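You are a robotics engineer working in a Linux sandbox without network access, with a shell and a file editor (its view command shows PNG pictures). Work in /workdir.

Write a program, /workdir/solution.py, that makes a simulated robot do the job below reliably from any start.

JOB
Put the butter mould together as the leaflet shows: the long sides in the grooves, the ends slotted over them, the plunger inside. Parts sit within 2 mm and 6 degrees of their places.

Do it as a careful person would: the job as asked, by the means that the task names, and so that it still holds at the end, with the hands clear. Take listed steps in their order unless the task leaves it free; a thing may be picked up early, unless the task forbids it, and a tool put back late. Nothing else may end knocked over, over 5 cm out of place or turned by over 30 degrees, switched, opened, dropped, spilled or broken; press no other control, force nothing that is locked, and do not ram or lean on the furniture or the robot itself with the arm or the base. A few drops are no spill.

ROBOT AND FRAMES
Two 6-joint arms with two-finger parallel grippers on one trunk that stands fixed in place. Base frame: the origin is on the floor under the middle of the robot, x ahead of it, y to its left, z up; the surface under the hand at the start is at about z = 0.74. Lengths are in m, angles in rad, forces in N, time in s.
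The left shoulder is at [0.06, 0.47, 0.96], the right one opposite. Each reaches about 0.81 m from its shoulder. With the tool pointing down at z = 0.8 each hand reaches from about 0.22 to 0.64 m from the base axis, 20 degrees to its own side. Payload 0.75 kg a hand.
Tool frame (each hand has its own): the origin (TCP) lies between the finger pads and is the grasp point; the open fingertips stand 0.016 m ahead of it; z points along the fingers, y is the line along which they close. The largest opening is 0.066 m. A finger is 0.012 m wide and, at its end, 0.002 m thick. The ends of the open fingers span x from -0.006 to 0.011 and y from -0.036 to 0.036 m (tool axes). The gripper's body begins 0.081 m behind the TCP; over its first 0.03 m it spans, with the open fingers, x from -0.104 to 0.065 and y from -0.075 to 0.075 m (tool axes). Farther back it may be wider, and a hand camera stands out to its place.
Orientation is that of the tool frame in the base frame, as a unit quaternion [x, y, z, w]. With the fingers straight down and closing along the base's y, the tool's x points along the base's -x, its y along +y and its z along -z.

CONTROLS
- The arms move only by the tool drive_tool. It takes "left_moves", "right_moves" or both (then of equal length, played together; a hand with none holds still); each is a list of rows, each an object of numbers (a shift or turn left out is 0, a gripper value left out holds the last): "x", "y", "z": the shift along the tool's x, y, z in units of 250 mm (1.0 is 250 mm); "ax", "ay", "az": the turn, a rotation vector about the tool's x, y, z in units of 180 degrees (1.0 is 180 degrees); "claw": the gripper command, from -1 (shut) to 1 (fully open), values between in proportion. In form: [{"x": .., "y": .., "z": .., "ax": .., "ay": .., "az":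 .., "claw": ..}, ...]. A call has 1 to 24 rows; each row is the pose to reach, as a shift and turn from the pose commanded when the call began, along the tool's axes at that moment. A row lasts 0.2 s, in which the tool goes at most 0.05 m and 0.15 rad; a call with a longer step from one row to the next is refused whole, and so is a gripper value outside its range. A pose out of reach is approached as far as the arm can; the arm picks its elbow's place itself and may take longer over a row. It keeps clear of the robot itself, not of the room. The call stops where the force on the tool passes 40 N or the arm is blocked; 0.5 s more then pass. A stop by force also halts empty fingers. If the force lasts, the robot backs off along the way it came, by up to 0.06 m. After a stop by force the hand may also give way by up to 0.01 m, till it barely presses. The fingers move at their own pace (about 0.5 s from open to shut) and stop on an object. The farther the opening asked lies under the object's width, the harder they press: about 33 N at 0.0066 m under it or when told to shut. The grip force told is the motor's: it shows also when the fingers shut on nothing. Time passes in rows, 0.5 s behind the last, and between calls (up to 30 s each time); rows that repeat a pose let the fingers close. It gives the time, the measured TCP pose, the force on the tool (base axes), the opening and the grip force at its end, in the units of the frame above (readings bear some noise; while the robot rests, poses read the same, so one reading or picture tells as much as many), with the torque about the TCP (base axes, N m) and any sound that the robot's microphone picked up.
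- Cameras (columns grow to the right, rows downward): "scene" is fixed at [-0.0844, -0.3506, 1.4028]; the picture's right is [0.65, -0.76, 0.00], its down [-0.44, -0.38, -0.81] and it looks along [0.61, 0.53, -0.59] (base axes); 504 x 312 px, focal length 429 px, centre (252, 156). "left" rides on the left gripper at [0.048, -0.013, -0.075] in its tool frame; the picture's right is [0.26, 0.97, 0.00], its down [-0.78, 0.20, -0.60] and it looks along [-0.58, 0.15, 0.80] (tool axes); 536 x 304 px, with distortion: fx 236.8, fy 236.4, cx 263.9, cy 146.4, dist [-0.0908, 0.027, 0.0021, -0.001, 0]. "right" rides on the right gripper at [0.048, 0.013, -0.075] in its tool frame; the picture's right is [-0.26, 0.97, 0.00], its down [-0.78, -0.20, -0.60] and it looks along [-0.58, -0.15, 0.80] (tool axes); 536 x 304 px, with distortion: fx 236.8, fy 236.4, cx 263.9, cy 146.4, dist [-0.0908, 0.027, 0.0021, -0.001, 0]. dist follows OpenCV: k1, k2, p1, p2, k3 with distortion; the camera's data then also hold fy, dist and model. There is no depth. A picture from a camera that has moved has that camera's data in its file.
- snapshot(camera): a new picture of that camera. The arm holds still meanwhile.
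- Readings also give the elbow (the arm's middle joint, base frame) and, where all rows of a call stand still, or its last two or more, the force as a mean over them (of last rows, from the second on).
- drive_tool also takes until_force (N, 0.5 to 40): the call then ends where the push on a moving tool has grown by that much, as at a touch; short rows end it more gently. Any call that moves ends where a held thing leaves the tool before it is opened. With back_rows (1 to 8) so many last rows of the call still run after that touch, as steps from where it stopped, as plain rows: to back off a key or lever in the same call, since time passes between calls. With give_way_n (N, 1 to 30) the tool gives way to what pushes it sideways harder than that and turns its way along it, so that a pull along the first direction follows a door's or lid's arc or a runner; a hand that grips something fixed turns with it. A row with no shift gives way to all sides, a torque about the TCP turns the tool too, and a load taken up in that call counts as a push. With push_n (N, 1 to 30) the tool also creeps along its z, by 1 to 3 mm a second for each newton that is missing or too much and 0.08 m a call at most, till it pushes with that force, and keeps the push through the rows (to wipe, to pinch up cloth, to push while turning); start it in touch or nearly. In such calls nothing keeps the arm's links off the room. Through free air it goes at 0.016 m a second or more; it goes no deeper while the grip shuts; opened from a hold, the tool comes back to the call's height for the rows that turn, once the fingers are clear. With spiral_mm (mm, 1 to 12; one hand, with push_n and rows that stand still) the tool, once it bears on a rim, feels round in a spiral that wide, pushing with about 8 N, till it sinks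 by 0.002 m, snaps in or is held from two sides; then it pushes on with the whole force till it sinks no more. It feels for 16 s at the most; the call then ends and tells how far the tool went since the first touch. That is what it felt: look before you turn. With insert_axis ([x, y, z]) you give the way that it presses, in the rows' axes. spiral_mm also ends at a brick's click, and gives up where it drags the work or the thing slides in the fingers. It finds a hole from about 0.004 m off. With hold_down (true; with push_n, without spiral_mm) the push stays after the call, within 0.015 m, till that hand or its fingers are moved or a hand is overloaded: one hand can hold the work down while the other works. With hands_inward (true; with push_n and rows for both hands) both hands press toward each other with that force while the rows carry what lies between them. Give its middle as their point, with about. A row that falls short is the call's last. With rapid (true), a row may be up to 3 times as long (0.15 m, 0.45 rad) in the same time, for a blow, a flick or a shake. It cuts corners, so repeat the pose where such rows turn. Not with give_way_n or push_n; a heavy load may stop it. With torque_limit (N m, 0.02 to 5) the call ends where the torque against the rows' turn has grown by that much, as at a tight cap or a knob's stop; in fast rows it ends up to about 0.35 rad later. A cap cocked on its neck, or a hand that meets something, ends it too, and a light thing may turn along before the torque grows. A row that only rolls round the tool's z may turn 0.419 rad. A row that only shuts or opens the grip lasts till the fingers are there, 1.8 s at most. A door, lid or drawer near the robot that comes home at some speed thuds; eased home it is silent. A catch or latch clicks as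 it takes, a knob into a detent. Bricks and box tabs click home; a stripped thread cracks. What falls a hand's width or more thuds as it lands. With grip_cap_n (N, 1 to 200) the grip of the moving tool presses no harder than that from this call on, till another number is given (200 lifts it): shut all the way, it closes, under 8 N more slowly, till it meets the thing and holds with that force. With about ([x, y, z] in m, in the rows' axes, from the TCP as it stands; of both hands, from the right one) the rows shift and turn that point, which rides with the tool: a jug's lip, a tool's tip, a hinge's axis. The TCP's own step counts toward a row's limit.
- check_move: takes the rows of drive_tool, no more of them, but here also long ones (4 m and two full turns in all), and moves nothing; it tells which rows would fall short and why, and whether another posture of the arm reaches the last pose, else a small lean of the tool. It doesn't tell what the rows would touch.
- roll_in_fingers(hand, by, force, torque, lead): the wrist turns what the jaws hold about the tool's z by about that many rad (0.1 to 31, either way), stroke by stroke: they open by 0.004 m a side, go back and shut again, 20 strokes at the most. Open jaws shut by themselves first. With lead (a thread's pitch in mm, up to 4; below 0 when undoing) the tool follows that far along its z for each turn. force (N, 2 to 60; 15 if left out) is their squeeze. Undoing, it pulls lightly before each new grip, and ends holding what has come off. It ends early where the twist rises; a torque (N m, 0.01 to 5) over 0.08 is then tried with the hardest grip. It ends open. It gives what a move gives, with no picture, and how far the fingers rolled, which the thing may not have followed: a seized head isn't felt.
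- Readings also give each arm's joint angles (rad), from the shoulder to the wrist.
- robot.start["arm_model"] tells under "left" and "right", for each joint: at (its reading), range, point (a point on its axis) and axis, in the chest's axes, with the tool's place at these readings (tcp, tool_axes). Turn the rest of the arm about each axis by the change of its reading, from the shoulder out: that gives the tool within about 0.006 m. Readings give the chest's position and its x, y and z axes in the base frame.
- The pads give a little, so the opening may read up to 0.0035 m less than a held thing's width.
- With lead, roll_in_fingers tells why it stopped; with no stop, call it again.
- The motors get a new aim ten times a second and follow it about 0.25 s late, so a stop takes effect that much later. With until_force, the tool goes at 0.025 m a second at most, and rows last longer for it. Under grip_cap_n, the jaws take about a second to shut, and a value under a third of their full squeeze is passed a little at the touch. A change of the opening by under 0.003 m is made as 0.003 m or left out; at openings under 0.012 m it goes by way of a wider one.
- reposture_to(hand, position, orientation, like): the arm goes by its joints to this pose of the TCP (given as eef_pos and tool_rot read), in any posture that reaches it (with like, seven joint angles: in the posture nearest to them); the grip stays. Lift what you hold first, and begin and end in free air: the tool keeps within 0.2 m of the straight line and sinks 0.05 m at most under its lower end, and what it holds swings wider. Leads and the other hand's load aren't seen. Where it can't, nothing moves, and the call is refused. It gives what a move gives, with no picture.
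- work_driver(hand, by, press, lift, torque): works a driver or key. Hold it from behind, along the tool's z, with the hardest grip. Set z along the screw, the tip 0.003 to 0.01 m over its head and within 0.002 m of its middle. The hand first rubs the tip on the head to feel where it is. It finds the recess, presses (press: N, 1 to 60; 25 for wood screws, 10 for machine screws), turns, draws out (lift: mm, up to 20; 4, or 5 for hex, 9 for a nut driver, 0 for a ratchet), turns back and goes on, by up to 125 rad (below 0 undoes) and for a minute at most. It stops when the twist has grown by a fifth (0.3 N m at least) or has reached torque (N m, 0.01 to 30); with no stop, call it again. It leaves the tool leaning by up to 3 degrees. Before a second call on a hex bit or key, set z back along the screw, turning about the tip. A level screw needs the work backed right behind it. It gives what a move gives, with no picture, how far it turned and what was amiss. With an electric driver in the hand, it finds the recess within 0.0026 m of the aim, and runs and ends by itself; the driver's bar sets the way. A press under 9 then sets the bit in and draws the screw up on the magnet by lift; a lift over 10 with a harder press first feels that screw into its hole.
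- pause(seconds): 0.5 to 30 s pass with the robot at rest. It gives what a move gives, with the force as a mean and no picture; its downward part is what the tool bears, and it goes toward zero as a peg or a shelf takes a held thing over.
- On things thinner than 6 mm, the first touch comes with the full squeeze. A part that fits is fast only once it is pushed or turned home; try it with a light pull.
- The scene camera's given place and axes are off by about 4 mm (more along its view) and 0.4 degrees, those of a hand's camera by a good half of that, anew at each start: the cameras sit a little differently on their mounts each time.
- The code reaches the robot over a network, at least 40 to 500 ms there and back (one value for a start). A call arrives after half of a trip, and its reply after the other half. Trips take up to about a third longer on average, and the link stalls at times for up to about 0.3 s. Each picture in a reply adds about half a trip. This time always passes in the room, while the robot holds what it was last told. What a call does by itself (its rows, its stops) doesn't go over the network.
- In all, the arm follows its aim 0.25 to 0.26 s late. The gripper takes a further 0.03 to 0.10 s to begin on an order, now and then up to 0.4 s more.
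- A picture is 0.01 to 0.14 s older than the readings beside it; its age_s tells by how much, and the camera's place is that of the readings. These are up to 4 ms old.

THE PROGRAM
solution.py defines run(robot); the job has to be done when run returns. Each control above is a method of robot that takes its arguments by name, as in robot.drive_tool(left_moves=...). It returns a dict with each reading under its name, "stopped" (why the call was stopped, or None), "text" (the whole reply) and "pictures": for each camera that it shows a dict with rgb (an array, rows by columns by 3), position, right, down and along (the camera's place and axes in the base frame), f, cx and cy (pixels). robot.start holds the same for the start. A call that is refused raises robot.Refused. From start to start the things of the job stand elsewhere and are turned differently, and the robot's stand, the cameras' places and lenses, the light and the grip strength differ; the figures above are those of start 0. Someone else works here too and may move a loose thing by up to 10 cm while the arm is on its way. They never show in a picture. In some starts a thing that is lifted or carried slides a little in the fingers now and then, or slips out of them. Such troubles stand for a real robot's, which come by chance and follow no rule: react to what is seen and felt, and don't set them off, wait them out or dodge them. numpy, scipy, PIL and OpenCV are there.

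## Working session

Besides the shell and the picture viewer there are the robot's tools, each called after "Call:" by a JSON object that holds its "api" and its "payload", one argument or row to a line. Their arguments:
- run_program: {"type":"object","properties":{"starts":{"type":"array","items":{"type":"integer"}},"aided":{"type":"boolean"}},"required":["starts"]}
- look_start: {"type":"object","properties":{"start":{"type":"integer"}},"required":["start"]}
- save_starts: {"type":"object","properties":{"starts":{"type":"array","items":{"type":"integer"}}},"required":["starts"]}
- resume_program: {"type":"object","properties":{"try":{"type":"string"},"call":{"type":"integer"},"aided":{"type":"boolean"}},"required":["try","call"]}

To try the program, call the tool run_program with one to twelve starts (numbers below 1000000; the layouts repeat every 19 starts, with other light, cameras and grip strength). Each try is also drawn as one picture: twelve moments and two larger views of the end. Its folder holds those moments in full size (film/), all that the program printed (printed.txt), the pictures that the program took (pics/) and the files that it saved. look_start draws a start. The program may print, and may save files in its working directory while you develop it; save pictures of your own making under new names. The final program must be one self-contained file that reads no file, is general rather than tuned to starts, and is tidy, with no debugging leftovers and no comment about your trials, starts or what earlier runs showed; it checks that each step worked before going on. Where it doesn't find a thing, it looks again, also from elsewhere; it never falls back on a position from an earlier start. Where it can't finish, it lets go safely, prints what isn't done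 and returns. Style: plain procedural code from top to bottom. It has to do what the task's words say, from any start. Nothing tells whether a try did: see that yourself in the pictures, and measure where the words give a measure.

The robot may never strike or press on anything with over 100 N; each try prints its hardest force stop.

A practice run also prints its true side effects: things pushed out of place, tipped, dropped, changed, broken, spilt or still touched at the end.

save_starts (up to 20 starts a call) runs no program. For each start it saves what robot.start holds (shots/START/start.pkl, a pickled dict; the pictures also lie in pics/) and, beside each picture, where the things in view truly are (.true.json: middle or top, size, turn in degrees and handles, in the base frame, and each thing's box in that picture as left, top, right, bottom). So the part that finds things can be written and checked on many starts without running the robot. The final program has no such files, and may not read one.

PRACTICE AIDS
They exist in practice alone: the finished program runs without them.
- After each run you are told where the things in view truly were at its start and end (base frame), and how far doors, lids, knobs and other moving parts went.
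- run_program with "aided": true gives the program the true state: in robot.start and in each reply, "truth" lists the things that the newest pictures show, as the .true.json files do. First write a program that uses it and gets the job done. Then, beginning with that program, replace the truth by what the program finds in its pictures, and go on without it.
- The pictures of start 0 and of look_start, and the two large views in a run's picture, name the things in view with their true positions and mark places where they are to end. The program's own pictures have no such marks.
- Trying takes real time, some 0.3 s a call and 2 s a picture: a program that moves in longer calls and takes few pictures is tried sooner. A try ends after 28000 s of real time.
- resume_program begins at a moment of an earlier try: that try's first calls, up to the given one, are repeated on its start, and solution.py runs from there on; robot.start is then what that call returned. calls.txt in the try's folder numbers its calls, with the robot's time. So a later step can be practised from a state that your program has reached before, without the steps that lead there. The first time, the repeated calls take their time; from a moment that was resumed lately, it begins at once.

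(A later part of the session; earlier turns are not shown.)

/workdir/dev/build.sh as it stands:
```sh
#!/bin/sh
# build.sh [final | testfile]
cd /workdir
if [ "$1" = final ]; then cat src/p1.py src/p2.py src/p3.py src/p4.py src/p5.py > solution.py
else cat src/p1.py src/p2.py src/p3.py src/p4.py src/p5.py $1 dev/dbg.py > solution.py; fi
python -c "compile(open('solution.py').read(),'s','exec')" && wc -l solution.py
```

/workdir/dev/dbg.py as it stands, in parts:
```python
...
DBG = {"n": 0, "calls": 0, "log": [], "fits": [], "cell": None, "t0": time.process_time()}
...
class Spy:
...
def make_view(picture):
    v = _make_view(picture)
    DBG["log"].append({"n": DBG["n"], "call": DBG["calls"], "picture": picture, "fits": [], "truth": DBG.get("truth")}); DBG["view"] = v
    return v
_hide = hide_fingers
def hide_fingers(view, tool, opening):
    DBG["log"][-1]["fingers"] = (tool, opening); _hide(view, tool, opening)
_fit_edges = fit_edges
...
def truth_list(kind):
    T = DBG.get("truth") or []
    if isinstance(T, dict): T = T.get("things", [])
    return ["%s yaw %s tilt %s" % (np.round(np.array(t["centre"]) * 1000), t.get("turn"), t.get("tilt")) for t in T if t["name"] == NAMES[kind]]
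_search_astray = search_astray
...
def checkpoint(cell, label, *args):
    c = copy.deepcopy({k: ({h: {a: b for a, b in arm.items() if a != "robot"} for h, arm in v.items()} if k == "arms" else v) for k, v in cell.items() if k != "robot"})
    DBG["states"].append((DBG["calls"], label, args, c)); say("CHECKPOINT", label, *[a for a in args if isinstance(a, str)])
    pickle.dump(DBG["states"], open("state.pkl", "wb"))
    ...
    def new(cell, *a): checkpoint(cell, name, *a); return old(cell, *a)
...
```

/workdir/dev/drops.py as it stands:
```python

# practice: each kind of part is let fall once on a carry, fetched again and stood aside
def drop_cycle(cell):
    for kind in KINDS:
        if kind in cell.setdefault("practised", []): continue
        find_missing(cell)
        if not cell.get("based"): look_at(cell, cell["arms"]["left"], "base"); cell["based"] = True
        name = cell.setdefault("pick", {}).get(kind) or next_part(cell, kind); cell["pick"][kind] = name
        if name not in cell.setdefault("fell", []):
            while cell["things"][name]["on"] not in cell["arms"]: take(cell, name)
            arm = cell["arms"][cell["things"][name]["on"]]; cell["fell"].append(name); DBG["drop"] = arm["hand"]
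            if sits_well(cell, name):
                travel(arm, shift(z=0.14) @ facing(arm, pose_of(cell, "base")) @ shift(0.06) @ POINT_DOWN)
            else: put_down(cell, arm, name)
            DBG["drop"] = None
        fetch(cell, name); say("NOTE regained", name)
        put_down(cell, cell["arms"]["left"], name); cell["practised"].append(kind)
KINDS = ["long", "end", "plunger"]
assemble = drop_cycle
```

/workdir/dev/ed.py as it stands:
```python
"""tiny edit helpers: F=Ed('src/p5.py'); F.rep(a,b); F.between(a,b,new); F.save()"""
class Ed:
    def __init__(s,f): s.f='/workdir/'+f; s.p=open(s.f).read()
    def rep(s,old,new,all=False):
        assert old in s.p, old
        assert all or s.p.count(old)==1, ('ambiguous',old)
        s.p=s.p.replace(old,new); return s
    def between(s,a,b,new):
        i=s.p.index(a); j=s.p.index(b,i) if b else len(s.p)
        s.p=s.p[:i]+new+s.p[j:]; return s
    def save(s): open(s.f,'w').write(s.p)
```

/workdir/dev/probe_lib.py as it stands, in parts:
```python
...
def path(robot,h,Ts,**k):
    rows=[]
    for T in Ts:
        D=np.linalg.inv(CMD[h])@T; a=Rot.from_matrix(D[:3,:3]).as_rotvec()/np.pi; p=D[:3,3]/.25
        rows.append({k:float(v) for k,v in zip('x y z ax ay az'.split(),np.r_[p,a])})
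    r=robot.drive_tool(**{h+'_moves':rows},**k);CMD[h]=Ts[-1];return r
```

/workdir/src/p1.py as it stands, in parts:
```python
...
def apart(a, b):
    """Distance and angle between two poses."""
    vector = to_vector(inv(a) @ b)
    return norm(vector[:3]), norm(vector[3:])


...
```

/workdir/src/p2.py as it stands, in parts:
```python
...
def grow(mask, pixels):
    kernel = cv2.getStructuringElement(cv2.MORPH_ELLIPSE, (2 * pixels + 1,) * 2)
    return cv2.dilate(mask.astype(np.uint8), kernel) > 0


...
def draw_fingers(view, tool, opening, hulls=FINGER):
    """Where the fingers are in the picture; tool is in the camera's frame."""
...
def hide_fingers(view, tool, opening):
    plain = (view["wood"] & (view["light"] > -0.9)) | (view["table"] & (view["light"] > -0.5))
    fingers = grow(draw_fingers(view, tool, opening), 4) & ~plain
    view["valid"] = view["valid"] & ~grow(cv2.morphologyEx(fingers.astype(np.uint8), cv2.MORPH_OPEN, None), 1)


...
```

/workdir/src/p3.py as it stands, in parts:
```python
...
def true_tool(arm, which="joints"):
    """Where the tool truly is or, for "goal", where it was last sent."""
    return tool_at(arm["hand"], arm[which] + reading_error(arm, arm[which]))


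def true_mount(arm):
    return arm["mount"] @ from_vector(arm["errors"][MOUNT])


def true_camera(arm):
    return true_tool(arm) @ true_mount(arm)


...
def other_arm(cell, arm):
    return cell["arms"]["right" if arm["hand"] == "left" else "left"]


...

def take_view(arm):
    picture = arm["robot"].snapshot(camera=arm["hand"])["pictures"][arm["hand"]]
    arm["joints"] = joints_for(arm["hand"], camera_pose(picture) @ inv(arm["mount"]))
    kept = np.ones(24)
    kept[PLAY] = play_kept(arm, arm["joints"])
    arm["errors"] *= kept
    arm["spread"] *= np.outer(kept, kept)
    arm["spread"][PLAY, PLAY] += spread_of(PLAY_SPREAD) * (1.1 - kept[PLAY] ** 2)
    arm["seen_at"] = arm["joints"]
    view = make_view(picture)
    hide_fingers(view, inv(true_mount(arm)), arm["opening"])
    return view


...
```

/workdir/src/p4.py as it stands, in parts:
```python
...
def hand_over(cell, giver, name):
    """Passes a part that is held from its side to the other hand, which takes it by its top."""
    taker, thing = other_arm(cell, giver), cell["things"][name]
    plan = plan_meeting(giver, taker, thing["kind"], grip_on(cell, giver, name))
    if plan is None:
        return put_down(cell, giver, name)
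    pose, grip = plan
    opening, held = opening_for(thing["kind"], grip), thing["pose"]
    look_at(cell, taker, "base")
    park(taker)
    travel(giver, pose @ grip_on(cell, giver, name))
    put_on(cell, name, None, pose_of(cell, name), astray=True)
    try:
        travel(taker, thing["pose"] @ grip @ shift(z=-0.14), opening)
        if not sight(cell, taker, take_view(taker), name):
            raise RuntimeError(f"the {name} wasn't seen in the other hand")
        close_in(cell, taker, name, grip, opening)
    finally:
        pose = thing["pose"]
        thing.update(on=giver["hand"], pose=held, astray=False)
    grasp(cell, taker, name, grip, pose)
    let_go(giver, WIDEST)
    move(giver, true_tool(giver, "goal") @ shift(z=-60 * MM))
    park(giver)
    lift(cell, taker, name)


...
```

```bash
cd /workdir && python - <<'EOF'
import sys; sys.path.insert(0,'dev')
from ed import Ed
F=Ed('dev/dbg.py')
F.rep('''    DBG["states"].append((DBG["calls"], label, args, c))''','''    args = tuple(a["hand"] if isinstance(a, dict) else a for a in args)
    DBG["states"].append((DBG["calls"], label, args, c))''')
F.rep('t.get("turn")','t.get("yaw")')
F.save()
EOF
cut -c1-190 runs/026_start1/dbg.txt | grep -v "sight.* ok fits 1 m0.9"; echo; cut -c1-190 runs/026_start2/dbg.txt;  python dev/ov.py runs/026_start2 3 1 6-14
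```

```text
c7 p2 CHECKPOINT take long 2
c9 p3 part long 2 ok e0.98 s167 moved [-0.1 0.0 0.1 | 0.05 -0.04 0.02] true-est [1. 3. 0.] tilt 0
c9 p3 GRIP long 2 left [-20.0 0.0 42.0 | 0.00 180.00 0.00] at [510.5 500.2 748.0 | 0.00 -0.00 3.31]
c16 p6 part long 2 ok e0.95 s132 moved [-0.0 0.3 0.3 | 0.00 -0.06 -0.34] true-est [1. 2. 0.] tilt 0
c18 p6 STOP INJECTED at row 4 of 17 [0.5221, 0.4437, 0.9336] [0.3281, -0.471, 1.0012]
c18 p6 TROUBLE the left arm was stopped: INJECTED at row 4 of 17
c18 p6 CHECKPOINT recover
c28 p7 SEARCH long 2 e0.97 [508.1 501.3 748.4 | -0.01 0.78 -176.17] true-est [ 3.  2. -0.] tilt 0  8s
c28 p7 NOTE found long 2 [508.1 501.3 748.4 | -0.01 0.78 -176.17]
c28 p7 CHECKPOINT fetch long 2
c28 p7 CHECKPOINT take long 2
c30 p8 GRIP long 2 left [20.0 0.0 42.0 | 180.00 0.00 0.00] at [509.5 501.4 748.3 | 0.50 0.40 -176.20]
c37 p11 part long 2 ok e0.95 s131 moved [0.0 0.2 1.2 | 0.13 -0.22 -0.42] true-est [ 3.  2. -0.] tilt 1
c37 p11 NOTE regained long 2
c39 p12 part long 2 ok e0.91 s121 moved [-0.0 -0.0 0.0 | -0.02 0.01 0.07] true-est [ 3.  1. -1.] tilt 0
c44 p12 CHECKPOINT take end 2
c48 p13 part end 2 ok e0.97 s91 moved [0.0 -0.1 0.1 | -0.06 -0.01 -0.04] true-est [ 3.  1. -0.] tilt 0
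c48 p13 GRIP end 2 right [0.0 0.0 34.6 | 0.00 180.00 0.00] at [570.1 -255.0 748.0 | 0.00 -0.00 -30.53]
c55 p16 part end 2 ok e0.99 s77 moved [0.1 -0.3 0.3 | 0.04 0.04 0.15] true-est [2. 2. 0.] tilt 0
c57 p16 STOP INJECTED at row 16 of 23 [0.3293, 0.4706, 1.0009] [0.3593, 0.0054, 0.9178]
c57 p16 TROUBLE the right arm was stopped: INJECTED at row 16 of 23
c57 p16 CHECKPOINT recover
c69 p17 SEARCH end 2 e0.98 [413.8 -44.7 738.2 | 0.80 -0.40 41.56] true-est [ 2. -1.  2.] tilt 0  7s
c69 p17 NOTE found end 2 [413.8 -44.7 738.2 | 0.80 -0.40 41.56]
c69 p17 CHECKPOINT fetch end 2
c69 p17 CHECKPOINT take end 2
c73 p18 GRIP end 2 right [0.0 0.0 34.6 | 0.00 180.00 0.00] at [413.6 -46.5 740.0 | -0.15 -0.05 40.75]
c80 p21 part end 2 ok e0.97 s61 moved [-0.2 0.1 0.8 | 0.15 0.25 0.09] true-est [3. 1. 1.] tilt 0
c82 p22 part end 2 ok e0.99 s71 moved [-0.0 0.0 -0.0 | 0.05 0.03 0.01] true-est [ 3.  0. -0.] tilt 0
c87 p22 CHECKPOINT take end 2
c91 p23 sight left end 2 ok fits 1 m1.00 s128 z1.1 moved [-2.3 -0.3 -0.0 | -0.00 -0.00 0.52]
c91 p23 GRIP end 2 left [0.0 0.0 34.6 | 180.00 0.00 0.00] at [359.2 -1.9 740.0 | -0.00 -0.00 58.26]
c98 p26 part end 2 ok e0.99 s84 moved [0.9 -0.0 0.4 | 0.10 -0.46 -0.22] true-est [6. 2. 0.] tilt 0
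c98 p26 NOTE regained end 2
c100 p27 part end 2 ok e0.96 s83 moved [-0.0 0.0 -0.1 | -0.02 0.04 -0.00] true-est [4. 0. 1.] tilt 0
c105 p27 CHECKPOINT take plunger
c107 p28 GRIP plunger left [0.0 0.0 71.0 | 125.76 125.76 -3.29] at [637.0 354.7 740.0 | -0.00 -0.00 32.09]
c114 p31 part plunger ok e0.98 s108 moved [-1.2 0.4 1.9 | 0.28 0.51 0.20] true-est [2. 3. 2.] tilt 1
c116 p31 STOP INJECTED at row 3 of 14 [0.609, 0.2934, 0.9269] [0.3333, -0.4705, 0.9997]
c116 p31 TROUBLE the left arm was stopped: INJECTED at row 3 of 14
c116 p31 CHECKPOINT recover
c126 p32 SEARCH plunger e1.00 [638.5 355.3 736.9 | -1.62 1.33 27.58] true-est [ 1. -1.  3.] tilt 0  6s
c126 p32 NOTE found plunger [638.5 355.3 736.9 | -1.62 1.33 27.58]
c126 p32 CHECKPOINT fetch plunger
c126 p32 CHECKPOINT take plunger
c128 p33 GRIP plunger left [0.0 0.0 71.0 | 127.28 127.28 0.00] at [639.7 354.1 737.0 | -0.94 -1.73 28.10]
c137 p37 part plunger ok e0.92 s103 moved [-0.2 0.2 1.3 | 0.15 0.05 -0.14] true-est [2. 3. 1.] tilt 0
c137 p37 NOTE regained plunger
c139 p38 part plunger ok e0.94 s104 moved [0.1 0.0 0.1 | 0.00 -0.05 -0.02] true-est [ 4.  1. -1.] tilt 1
c146 p38 left offsets [-0.4   0.26 -0.2   0.49  0.9   4.17] mount [ 1.79 -0.35 -1.07 -0.   -0.09  0.01]
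c146 p38 right offsets [-0.19 -0.33  0.13  0.38  1.14 -1.05] mount [-0.58  1.66 -0.16  0.03  0.01 -0.02]

c7 p2 sight left base ok fits 1 m1.00 s360 z0.7 moved [-2.0 1.0 -0.0 | -0.00 -0.00 -0.05]
c7 p2 CHECKPOINT take long 2
c9 p3 sight left long rack ok fits 1 m0.97 s279 z1.7 moved [1.5 1.3 -0.0 | 0.01 0.00 0.28]
c9 p3 part long 2 ok e0.98 s133 moved [0.1 0.1 0.1 | 0.18 -0.01 -0.01] true-est [3. 5. 0.] tilt 0
c9 p3 GRIP long 2 left [-20.0 0.0 42.0 | 0.00 180.00 0.00] at [427.8 531.1 748.0 | 0.01 0.00 -23.55]
c11 p4 sight left long rack ok fits 1 m0.95 s241 z0.8 moved [-0.3 -0.2 0.0 | 0.00 0.00 0.07]
c13 p5 sight left long rack ok fits 1 m0.90 s301 z1.1 moved [0.0 0.1 -0.0 | 0.00 0.00 0.03]
c16 p6 part long 2 ok e0.95 s132 moved [-0.1 -0.1 0.1 | -0.02 0.10 -0.16] true-est [ 3.  5. -1.] tilt 0
c18 p6 STOP INJECTED at row 4 of 17 [0.4478, 0.4921, 0.9307] [0.3287, -0.4698, 1.001]
c18 p6 TROUBLE the left arm was stopped: INJECTED at row 4 of 17
c18 p6 CHECKPOINT recover
c28 p7 SEARCH long 2 e0.91 [457.1 511.2 761.6 | 20.35 104.55 120.47] true-est [3. 5. 2.] tilt 81  9s
c28 p7 NOTE found long 2 [457.1 511.2 761.6 | 20.35 104.55 120.47]
c28 p7 CHECKPOINT fetch long 2
c28 p7 CHECKPOINT take long 2
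c30 p8 sight left long 2 ok fits 1 m0.95 s111 z0.3 moved [-0.4 0.5 0.2 | -0.72 0.20 0.69]
c30 p8 sight left long rack ok fits 5 m0.62 s94 z1.0 moved [0.2 6.9 -0.0 | -0.00 0.00 0.05]
c30 p8 GRIP long 2 left None at [457.5 511.2 762.1 | 20.66 103.99 121.64]
c33 p8 CHECKPOINT take long 2
c35 p9 SEARCH long 2 e0.93 [461.4 508.3 761.2 | 37.83 103.67 125.59] true-est [2. 6. 4.] tilt 82  8s
c37 p10 sight left long 2 ok fits 1 m0.93 s90 z0.2 moved [-0.1 0.4 -0.6 | -0.43 0.11 0.03]
c37 p10 sight left long rack ok fits 5 m0.62 s97 z0.4 moved [0.8 -0.5 0.0 | -0.00 0.00 -0.25]
c37 p10 GRIP long 2 left [-43.0 18.0 30.0 | 90.00 0.00 0.00] at [461.2 507.7 761.4 | 37.67 103.20 126.01]
c39 p11 sight left long 2 ok fits 1 m0.99 s101 z0.3 moved [0.3 1.5 -1.1 | 0.28 0.36 0.64]
c41 p12 sight left long 2 ok fits 1 m0.98 s112 z0.6 moved [0.1 0.4 0.2 | -0.06 -0.01 0.37]
c43 p13 sight left long 2 ok fits 1 m0.98 s118 z0.2 moved [-0.0 0.0 0.0 | 0.01 -0.00 -0.00]
c48 p14 part long 2 ok e0.96 s104 moved [0.7 -0.1 0.2 | 0.02 -0.25 -0.14] true-est [3. 7. 1.] tilt 82
c48 p14 CHECKPOINT hand_over long 2
c48 p14 left offsets [-0.83  0.13 -0.05 -0.11  1.26  0.06] mount [ 2.12  2.31 -0.55 -0.1  -0.09 -0.05]
c48 p14 right offsets [0. 0. 0. 0. 0. 0.] mount [ 1.   -0.25  0.    0.    0.    0.  ]
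```

View /workdir/dev/z1.png

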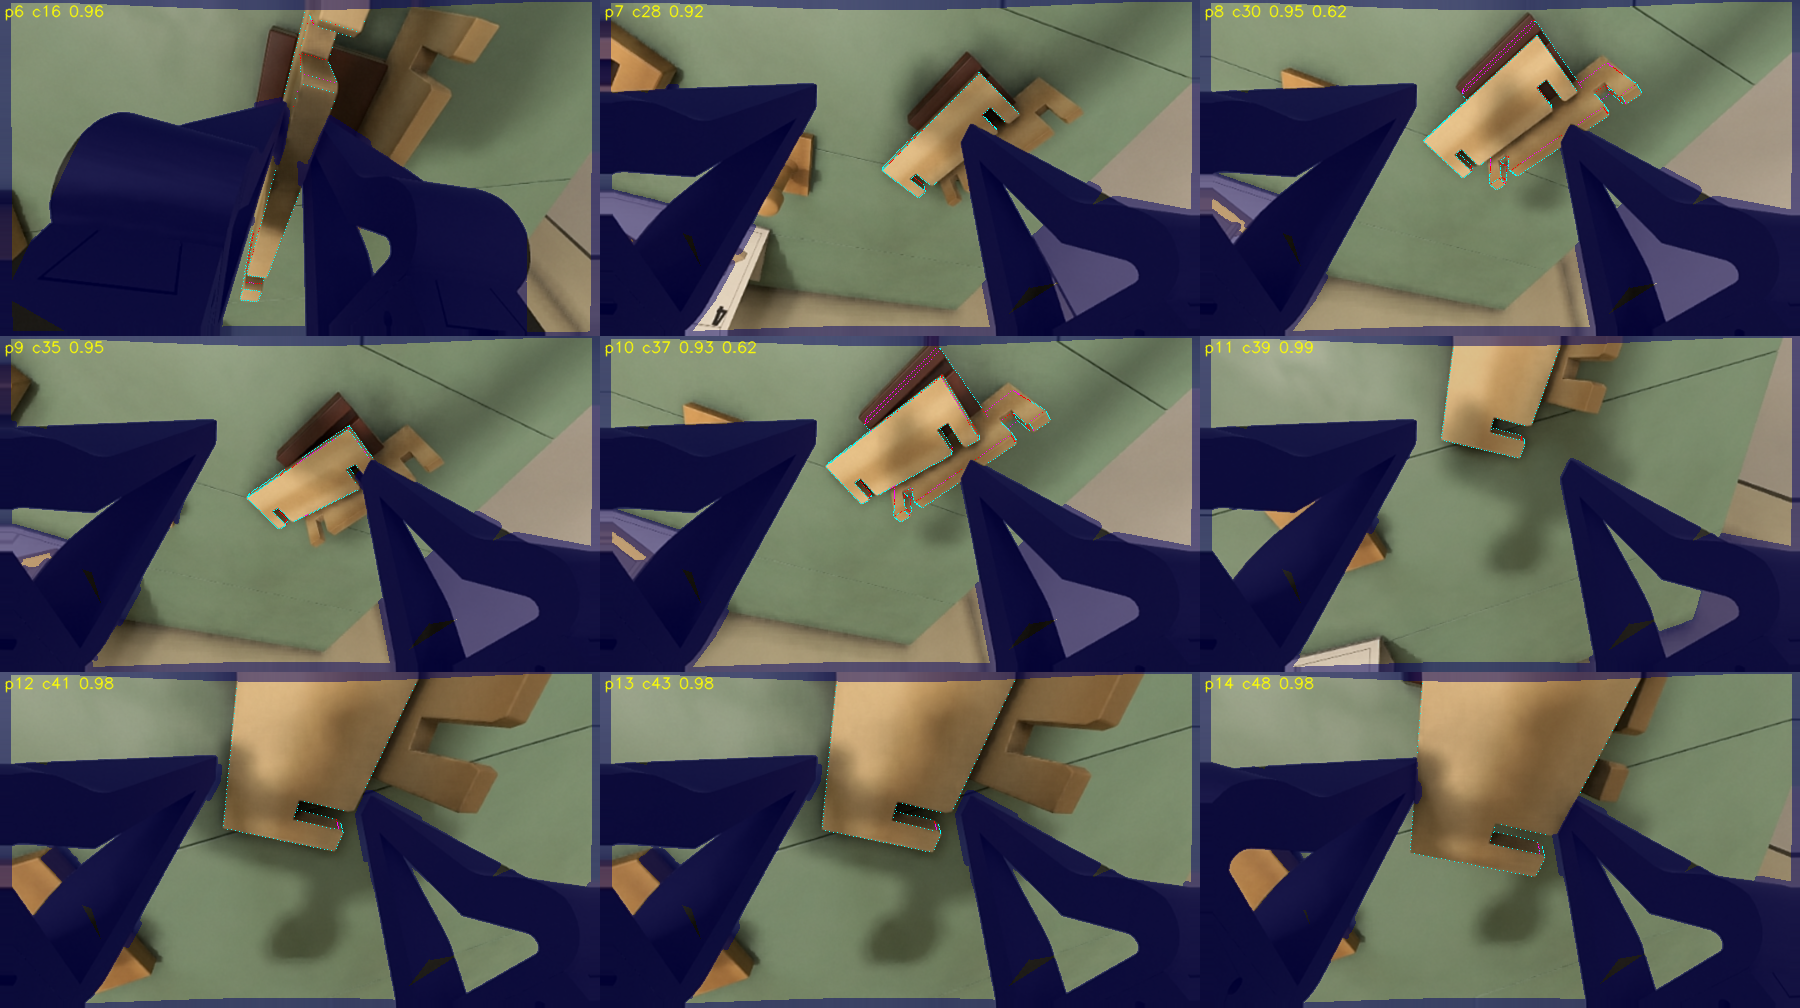

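```bash
cd /workdir && dev/build.sh dev/drops.py
```

```text
1841 solution.py
```

Call:
{"api": "run_program", "payload": {
  "starts": [2,5],
  "aided": true
}}

```text
start 2: the program ran to its end; ended at 341 s after 182 calls; force stops 0; side effects: none; picture: runs/027_start2/film.png
truly, at the start (base frame, m): butter mould base middle [0.522, 0.15, 0.751], turned 148.0 degrees; long mould side middle [0.453, 0.587, 0.778], turned -23.0 degrees; short mould end middle [0.446, -0.133, 0.774], turned 9.0 degrees; long mould side middle [0.431, 0.536, 0.778], turned -23.0 degrees; short mould end middle [0.454, -0.189, 0.774], turned 9.0 degrees; butter mould plunger middle [0.568, 0.37, 0.783], turned -179.0 degrees; draining block middle [0.45, -0.161, 0.75], turned -81.0 degrees
truly, at the end (base frame, m): butter mould base middle [0.522, 0.15, 0.751], turned 148.0 degrees; long mould side middle [0.452, 0.588, 0.778], turned -24.0 degrees; short mould end middle [0.446, -0.133, 0.774], turned 9.0 degrees; long mould side middle [0.366, 0.428, 0.77], turned -9.0 degrees; short mould end middle [0.366, 0.027, 0.766], turned 124.0 degrees; butter mould plunger middle [0.366, 0.278, 0.783], turned 56.0 degrees; knurled brass nut middle [0.46, -0.55, 0.746], turned -90.0 degrees; new flame crown middle [0.5, -0.43, 0.747], turned -90.0 degrees; burnt flame crown middle [0.46, -0.64, 0.747], turned -90.0 degrees; pan support middle [0.6, -0.56, 0.759], turned -90.0 degrees; enamel burner cap middle [0.64, -0.42, 0.744], turned -90.0 degrees; draining block middle [0.45, -0.161, 0.75], turned -81.0 degrees
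Trouble: the left arm was stopped: INJECTED at row 4 of 17
Trouble: the right arm was stopped: INJECTED at row 14 of 18
Trouble: the left arm was stopped: INJECTED at row 13 of 17
The mould is together.
cpu 51 s, pictures 49

start 5: the program ran to its end; ended at 390 s after 188 calls; force stops 0; side effects: none; picture: runs/027_start5/film.png
truly, at the start (base frame, m): butter mould base middle [0.536, 0.156, 0.751], turned -108.0 degrees; long mould side middle [0.557, 0.538, 0.778], turned 29.0 degrees; short mould end middle [0.603, -0.221, 0.774], turned -13.0 degrees; long mould side middle [0.584, 0.489, 0.778], turned 29.0 degrees; short mould end middle [0.591, -0.276, 0.774], turned -13.0 degrees; butter mould plunger middle [0.535, 0.386, 0.783], turned 3.0 degrees; draining block middle [0.597, -0.249, 0.75], turned -103.0 degrees; new flame crown middle [0.55, -0.48, 0.747], turned -90.0 degrees; draining block middle [0.571, 0.513, 0.75], turned -61.0 degrees; enamel burner cap middle [0.69, -0.47, 0.744], turned -90.0 degrees; knurled brass nut middle [0.51, -0.6, 0.746], turned -90.0 degrees; pan support middle [0.65, -0.61, 0.759], turned -90.0 degrees
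truly, at the end (base frame, m): butter mould base middle [0.536, 0.156, 0.751], turned -108.0 degrees; long mould side middle [0.359, -0.027, 0.77], turned 120.0 degrees; short mould end middle [0.603, -0.222, 0.774], turned -12.0 degrees; long mould side middle [0.581, 0.493, 0.778], turned 28.0 degrees; short mould end middle [0.357, 0.225, 0.766], turned 141.0 degrees; butter mould plunger middle [0.416, 0.374, 0.783], turned 75.0 degrees; new flame crown middle [0.55, -0.48, 0.747], turned -90.0 degrees; knurled brass nut middle [0.51, -0.6, 0.746], turned -90.0 degrees; burnt flame crown middle [0.51, -0.69, 0.747], turned -90.0 degrees; pan support middle [0.65, -0.61, 0.759], turned -90.0 degrees; draining block middle [0.597, -0.25, 0.75], turned -102.0 degrees; enamel burner cap middle [0.69, -0.47, 0.744], turned -90.0 degrees
Trouble: the left arm was stopped: INJECTED at row 13 of 24
Trouble: the right arm was stopped: INJECTED at row 13 of 24
Trouble: the left arm was stopped: INJECTED at row 3 of 10
The mould is together.
cpu 51 s, pictures 50
```

```bash
cd /workdir && cat > dev/rec.sh <<'EOF'
#!/bin/sh
# rec.sh NNN : recovery story of each try
for d in $(ls -d /workdir/runs/$1_start*); do echo "== $d"; grep -E "SEARCH|GRIP|hand_over|FAILED|TROUBLE|regained|SLID|m0\.[0-7]|e0\.[0-6]" $d/dbg.txt | cut -c1-${2:-150}; done
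EOF
chmod +x dev/rec.sh; dev/rec.sh 027; sed -n '/hand_over/,/regained/p' runs/027_start5/dbg.txt | head -30 | cut -c1-170
```

```text
== /workdir/runs/027_start2
c13 p5 GRIP long 2 left [-20.0 0.0 42.0 | 0.00 180.00 0.00] at [428.2 532.6 748.0 | 0.01 0.00 -23.49]
c22 p8 TROUBLE the left arm was stopped: INJECTED at row 4 of 17
c32 p9 SEARCH long 2 e0.98 [427.9 533.8 749.2 | -3.19 -15.33 156.26] true-est [ 3.  4. -1.] tilt 11  7s
c34 p10 GRIP long 2 left [20.0 0.0 42.0 | 180.00 0.00 0.00] at [428.3 534.2 749.7 | -3.10 -15.47 156.22]
c41 p13 NOTE regained long 2
c52 p15 GRIP end 2 right [0.0 0.0 34.6 | 0.00 180.00 0.00] at [455.7 -197.2 748.0 | -0.00 0.00 9.57]
c61 p18 TROUBLE the right arm was stopped: INJECTED at row 14 of 18
c71 p19 SEARCH end 2 e0.96 [373.4 12.8 739.0 | -0.26 -0.08 57.06] true-est [-5.  6.  1.] tilt 0  8s
c75 p20 GRIP end 2 left [0.0 0.0 34.6 | 180.00 0.00 0.00] at [363.6 14.9 740.0 | -0.27 0.45 56.46]
c84 p24 NOTE regained end 2
c93 p26 GRIP plunger left [0.0 0.0 71.0 | 127.28 127.28 0.00] at [566.4 366.0 740.0 | -0.00 -0.00 0.66]
c104 p30 TROUBLE the left arm was stopped: INJECTED at row 13 of 17
c114 p31 SEARCH plunger False False ['[598. 314. 770.] yaw 41.0 tilt 117'] 3s
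c116 p32 SEARCH plunger e1.00 [564.6 286.6 786.6 | -42.32 112.86 25.44] true-est [5. 2. 4.] tilt 117  6s
c118 p33 GRIP plunger left [-11.3 6.5 36.0 | 23.51 87.75 -23.51] at [564.5 285.3 788.1 | -41.32 111.54 25.15]
c129 p37 CHECKPOINT hand_over left plunger
c141 p40 sight right plunger ok fits 5 m0.78 s46 z0.4 moved [0.4 -0.0 0.1 | 0.29 0.48 -0.05]
c143 p41 sight right plunger ok fits 5 m0.62 s36 z0.2 moved [0.5 -0.4 -0.4 | 0.25 -0.91 0.14]
c164 p44 GRIP plunger left [0.0 0.0 71.0 | 127.28 -127.28 -0.00] at [296.1 -26.5 740.0 | 0.00 0.00 125.35]
c173 p48 NOTE regained plunger
== /workdir/runs/027_start5
c9 p3 GRIP long 1 left [-20.0 0.0 42.0 | 0.00 180.00 0.00] at [559.2 540.8 748.0 | -0.00 -0.00 29.85]
c18 p6 TROUBLE the left arm was stopped: INJECTED at row 13 of 24
c28 p7 SEARCH long 1 e0.93 [609.4 394.5 754.4 | -89.30 12.51 -0.58] true-est [-2. -5.  2.] tilt 90  11s
c30 p8 sight left long rack FAILED fits 5 m0.54 s68 z1.5 moved [0.0 0.0 0.0 | 0.00 -0.00 0.00]
c30 p8 GRIP long 1 left [-17.0 -18.0 30.0 | 0.00 127.28 127.28] at [608.7 393.6 756.4 | -89.11 12.98 0.30]
c43 p13 CHECKPOINT hand_over left long 1
c76 p20 GRIP long 1 left [20.0 0.0 42.0 | 180.00 0.00 0.00] at [358.4 -24.9 740.0 | 0.00 -0.01 -158.92]
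c85 p24 NOTE regained long 1
c96 p26 GRIP end 2 right [0.0 0.0 34.6 | 0.00 180.00 0.00] at [596.8 -276.2 748.0 | 0.00 -0.00 -12.30]
c105 p29 TROUBLE the right arm was stopped: INJECTED at row 13 of 24
c115 p30 SEARCH end 2 e0.99 [426.8 -188.3 738.4 | 0.05 -0.80 35.76] true-est [-3.  1.  1.] tilt 0  5s
c117 p31 GRIP end 2 right [0.0 0.0 34.6 | 0.00 180.00 0.00] at [426.3 -188.1 738.7 | -0.34 -0.05 35.65]
c135 p36 GRIP end 2 left [0.0 0.0 34.6 | 180.00 0.00 0.00] at [301.3 -49.7 740.0 | -0.00 -0.00 94.70]
c142 p39 NOTE regained end 2
c151 p41 GRIP plunger left [0.0 0.0 71.0 | 127.28 127.28 0.00] at [537.6 387.8 740.0 | 0.00 0.00 2.71]
c160 p44 TROUBLE the left arm was stopped: INJECTED at row 3 of 10
c170 p45 SEARCH plunger e0.97 [535.3 388.0 739.4 | 6.35 -0.76 3.09] true-est [-3.  1.  1.] tilt 0  7s
c172 p46 sight left long rack ok fits 5 m0.73 s42 z0.2 moved [1.1 -0.2 -0.0 | 0.00 0.00 -0.48]
c172 p46 GRIP plunger left [0.0 0.0 71.0 | 127.28 127.28 0.00] at [535.1 387.6 740.5 | 4.28 0.06 2.75]
c179 p49 NOTE regained plunger
c43 p13 CHECKPOINT hand_over left long 1
c47 p14 sight right base ok fits 1 m0.96 s325 z1.0 moved [3.5 -0.9 -0.0 | 0.00 0.00 -0.63]
c52 p15 sight right long 1 ok fits 1 m0.93 s96 z0.9 moved [-4.6 0.7 -3.8 | -0.18 0.90 0.71]
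c54 p16 sight right long 1 ok fits 2 m0.85 s133 z0.4 moved [0.3 0.3 -0.1 | 0.03 -0.16 -0.06]
c56 p17 sight right long 1 ok fits 2 m0.86 s180 z1.0 moved [1.0 1.3 -0.6 | 0.10 0.03 -0.25]
c65 p18 part long 1 ok e0.83 s127 moved [0.0 -0.1 -0.1 | -0.48 -0.05 -0.11] true-est [-5. -1.  0.] tilt 57
c67 p19 part long 1 ok e0.95 s137 moved [0.2 -0.1 -0.0 | -0.02 -0.07 -0.03] true-est [-2. -1.  2.] tilt 0
c72 p19 CHECKPOINT take long 1
c76 p20 sight left long 1 ok fits 1 m0.98 s155 z0.7 moved [0.3 -1.0 -0.0 | 0.00 0.00 -0.39]
c76 p20 GRIP long 1 left [20.0 0.0 42.0 | 180.00 0.00 0.00] at [358.4 -24.9 740.0 | 0.00 -0.01 -158.92]
c78 p21 sight left long 1 ok fits 1 m0.96 s145 z0.6 moved [0.3 0.6 -0.0 | 0.00 0.00 0.02]
c80 p22 sight left long 1 ok fits 1 m0.96 s183 z1.0 moved [0.2 -0.1 0.0 | 0.00 0.00 0.00]
c82 p23 sight left long 1 ok fits 1 m0.97 s185 z0.4 moved [0.1 -0.1 0.0 | 0.00 0.00 -0.00]
c85 p24 part long 1 ok e0.89 s111 moved [-0.4 0.2 1.8 | 0.13 -0.10 -0.46] true-est [-1. -1.  1.] tilt 0
c85 p24 NOTE regained long 1
```

```bash
cd /workdir; python dev/ov.py runs/027_start5 3 1 15 17 18 && cp dev/z1.png dev/z2.png && python dev/ov.py runs/027_start2 3 1 31 35 37 39 41 42 && python -c "
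from PIL import Image
a,b=Image.open('dev/z2.png'),Image.open('dev/z1.png');c=Image.new('RGB',(a.width,a.height+b.height));c.paste(a,(0,0));c.paste(b,(0,a.height));c.save('dev/z1.png')"
```

```text
(no output)
```

View /workdir/dev/z1.png

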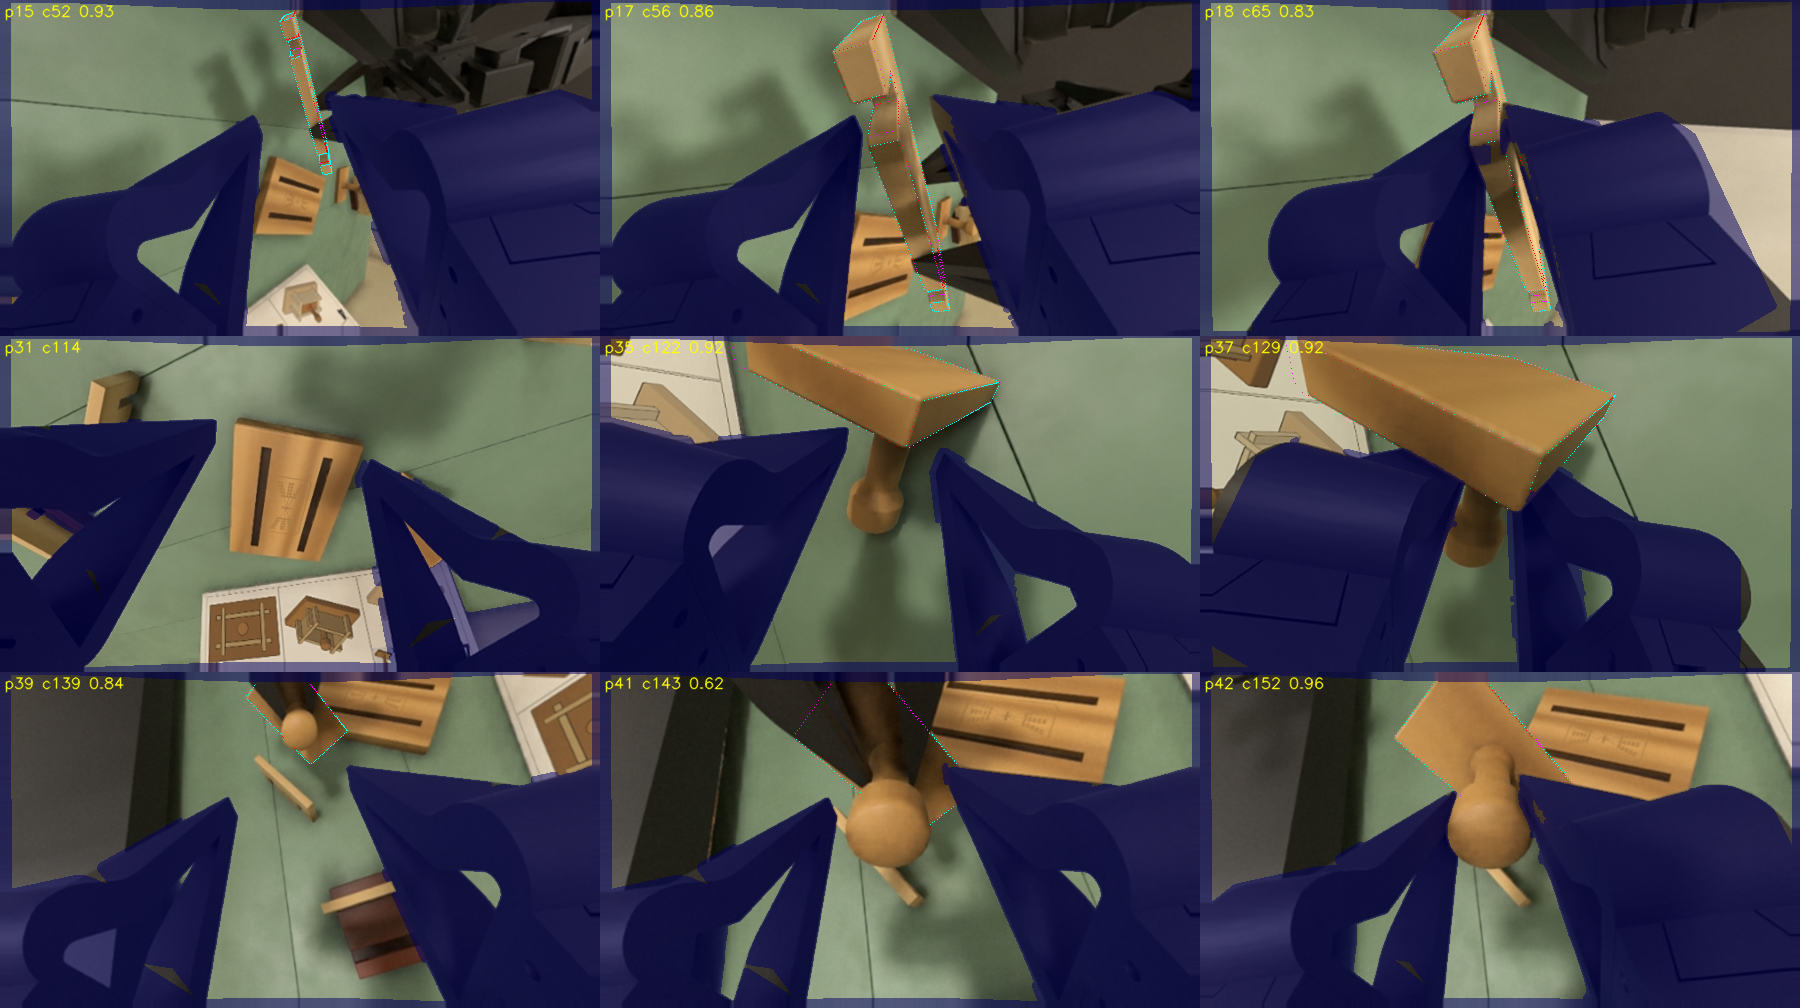

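```bash
cd /workdir && python - <<'EOF'
import sys; sys.path.insert(0,'dev')
from ed import Ed
F=Ed('src/p2.py')
F.rep("def hide_fingers(view, tool, opening):","def hide_fingers(view, tool, opening, margin=4):")
F.rep("grow(draw_fingers(view, tool, opening), 4)","grow(draw_fingers(view, tool, opening), margin)")
F.save()
F=Ed('src/p3.py')
F.rep("def take_view(arm):","def take_view(cell, arm):")
F.rep('''    view = make_view(picture)
    hide_fingers(view, inv(true_mount(arm)), arm["opening"])
''','''    view, other = make_view(picture), other_arm(cell, arm)
    hide_fingers(view, inv(true_mount(arm)), arm["opening"])
    if apart(true_tool(arm), true_tool(other))[0] < 0.18:
        hide_fingers(view, inv(true_camera(arm)) @ true_tool(other), other["opening"], 20)
''')
F.rep("take_view(arm)","take_view(cell, arm)",True); F.save()
F=Ed('src/p4.py'); F.rep("take_view(arm)","take_view(cell, arm)",True); F.rep("take_view(taker)","take_view(cell, taker)"); F.save()
F=Ed('src/p5.py'); F.rep("take_view(arm)","take_view(cell, arm)",True); F.save()
F=Ed('dev/dbg.py')
F.rep('''def hide_fingers(view, tool, opening):
    DBG["log"][-1]["fingers"] = (tool, opening); _hide(view, tool, opening)''','''def hide_fingers(view, tool, opening, *a):
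    DBG["log"][-1].setdefault("fingers", (tool, opening)); _hide(view, tool, opening, *a)''')
F.save()
EOF
dev/build.sh
```

```text
1824 solution.py
```

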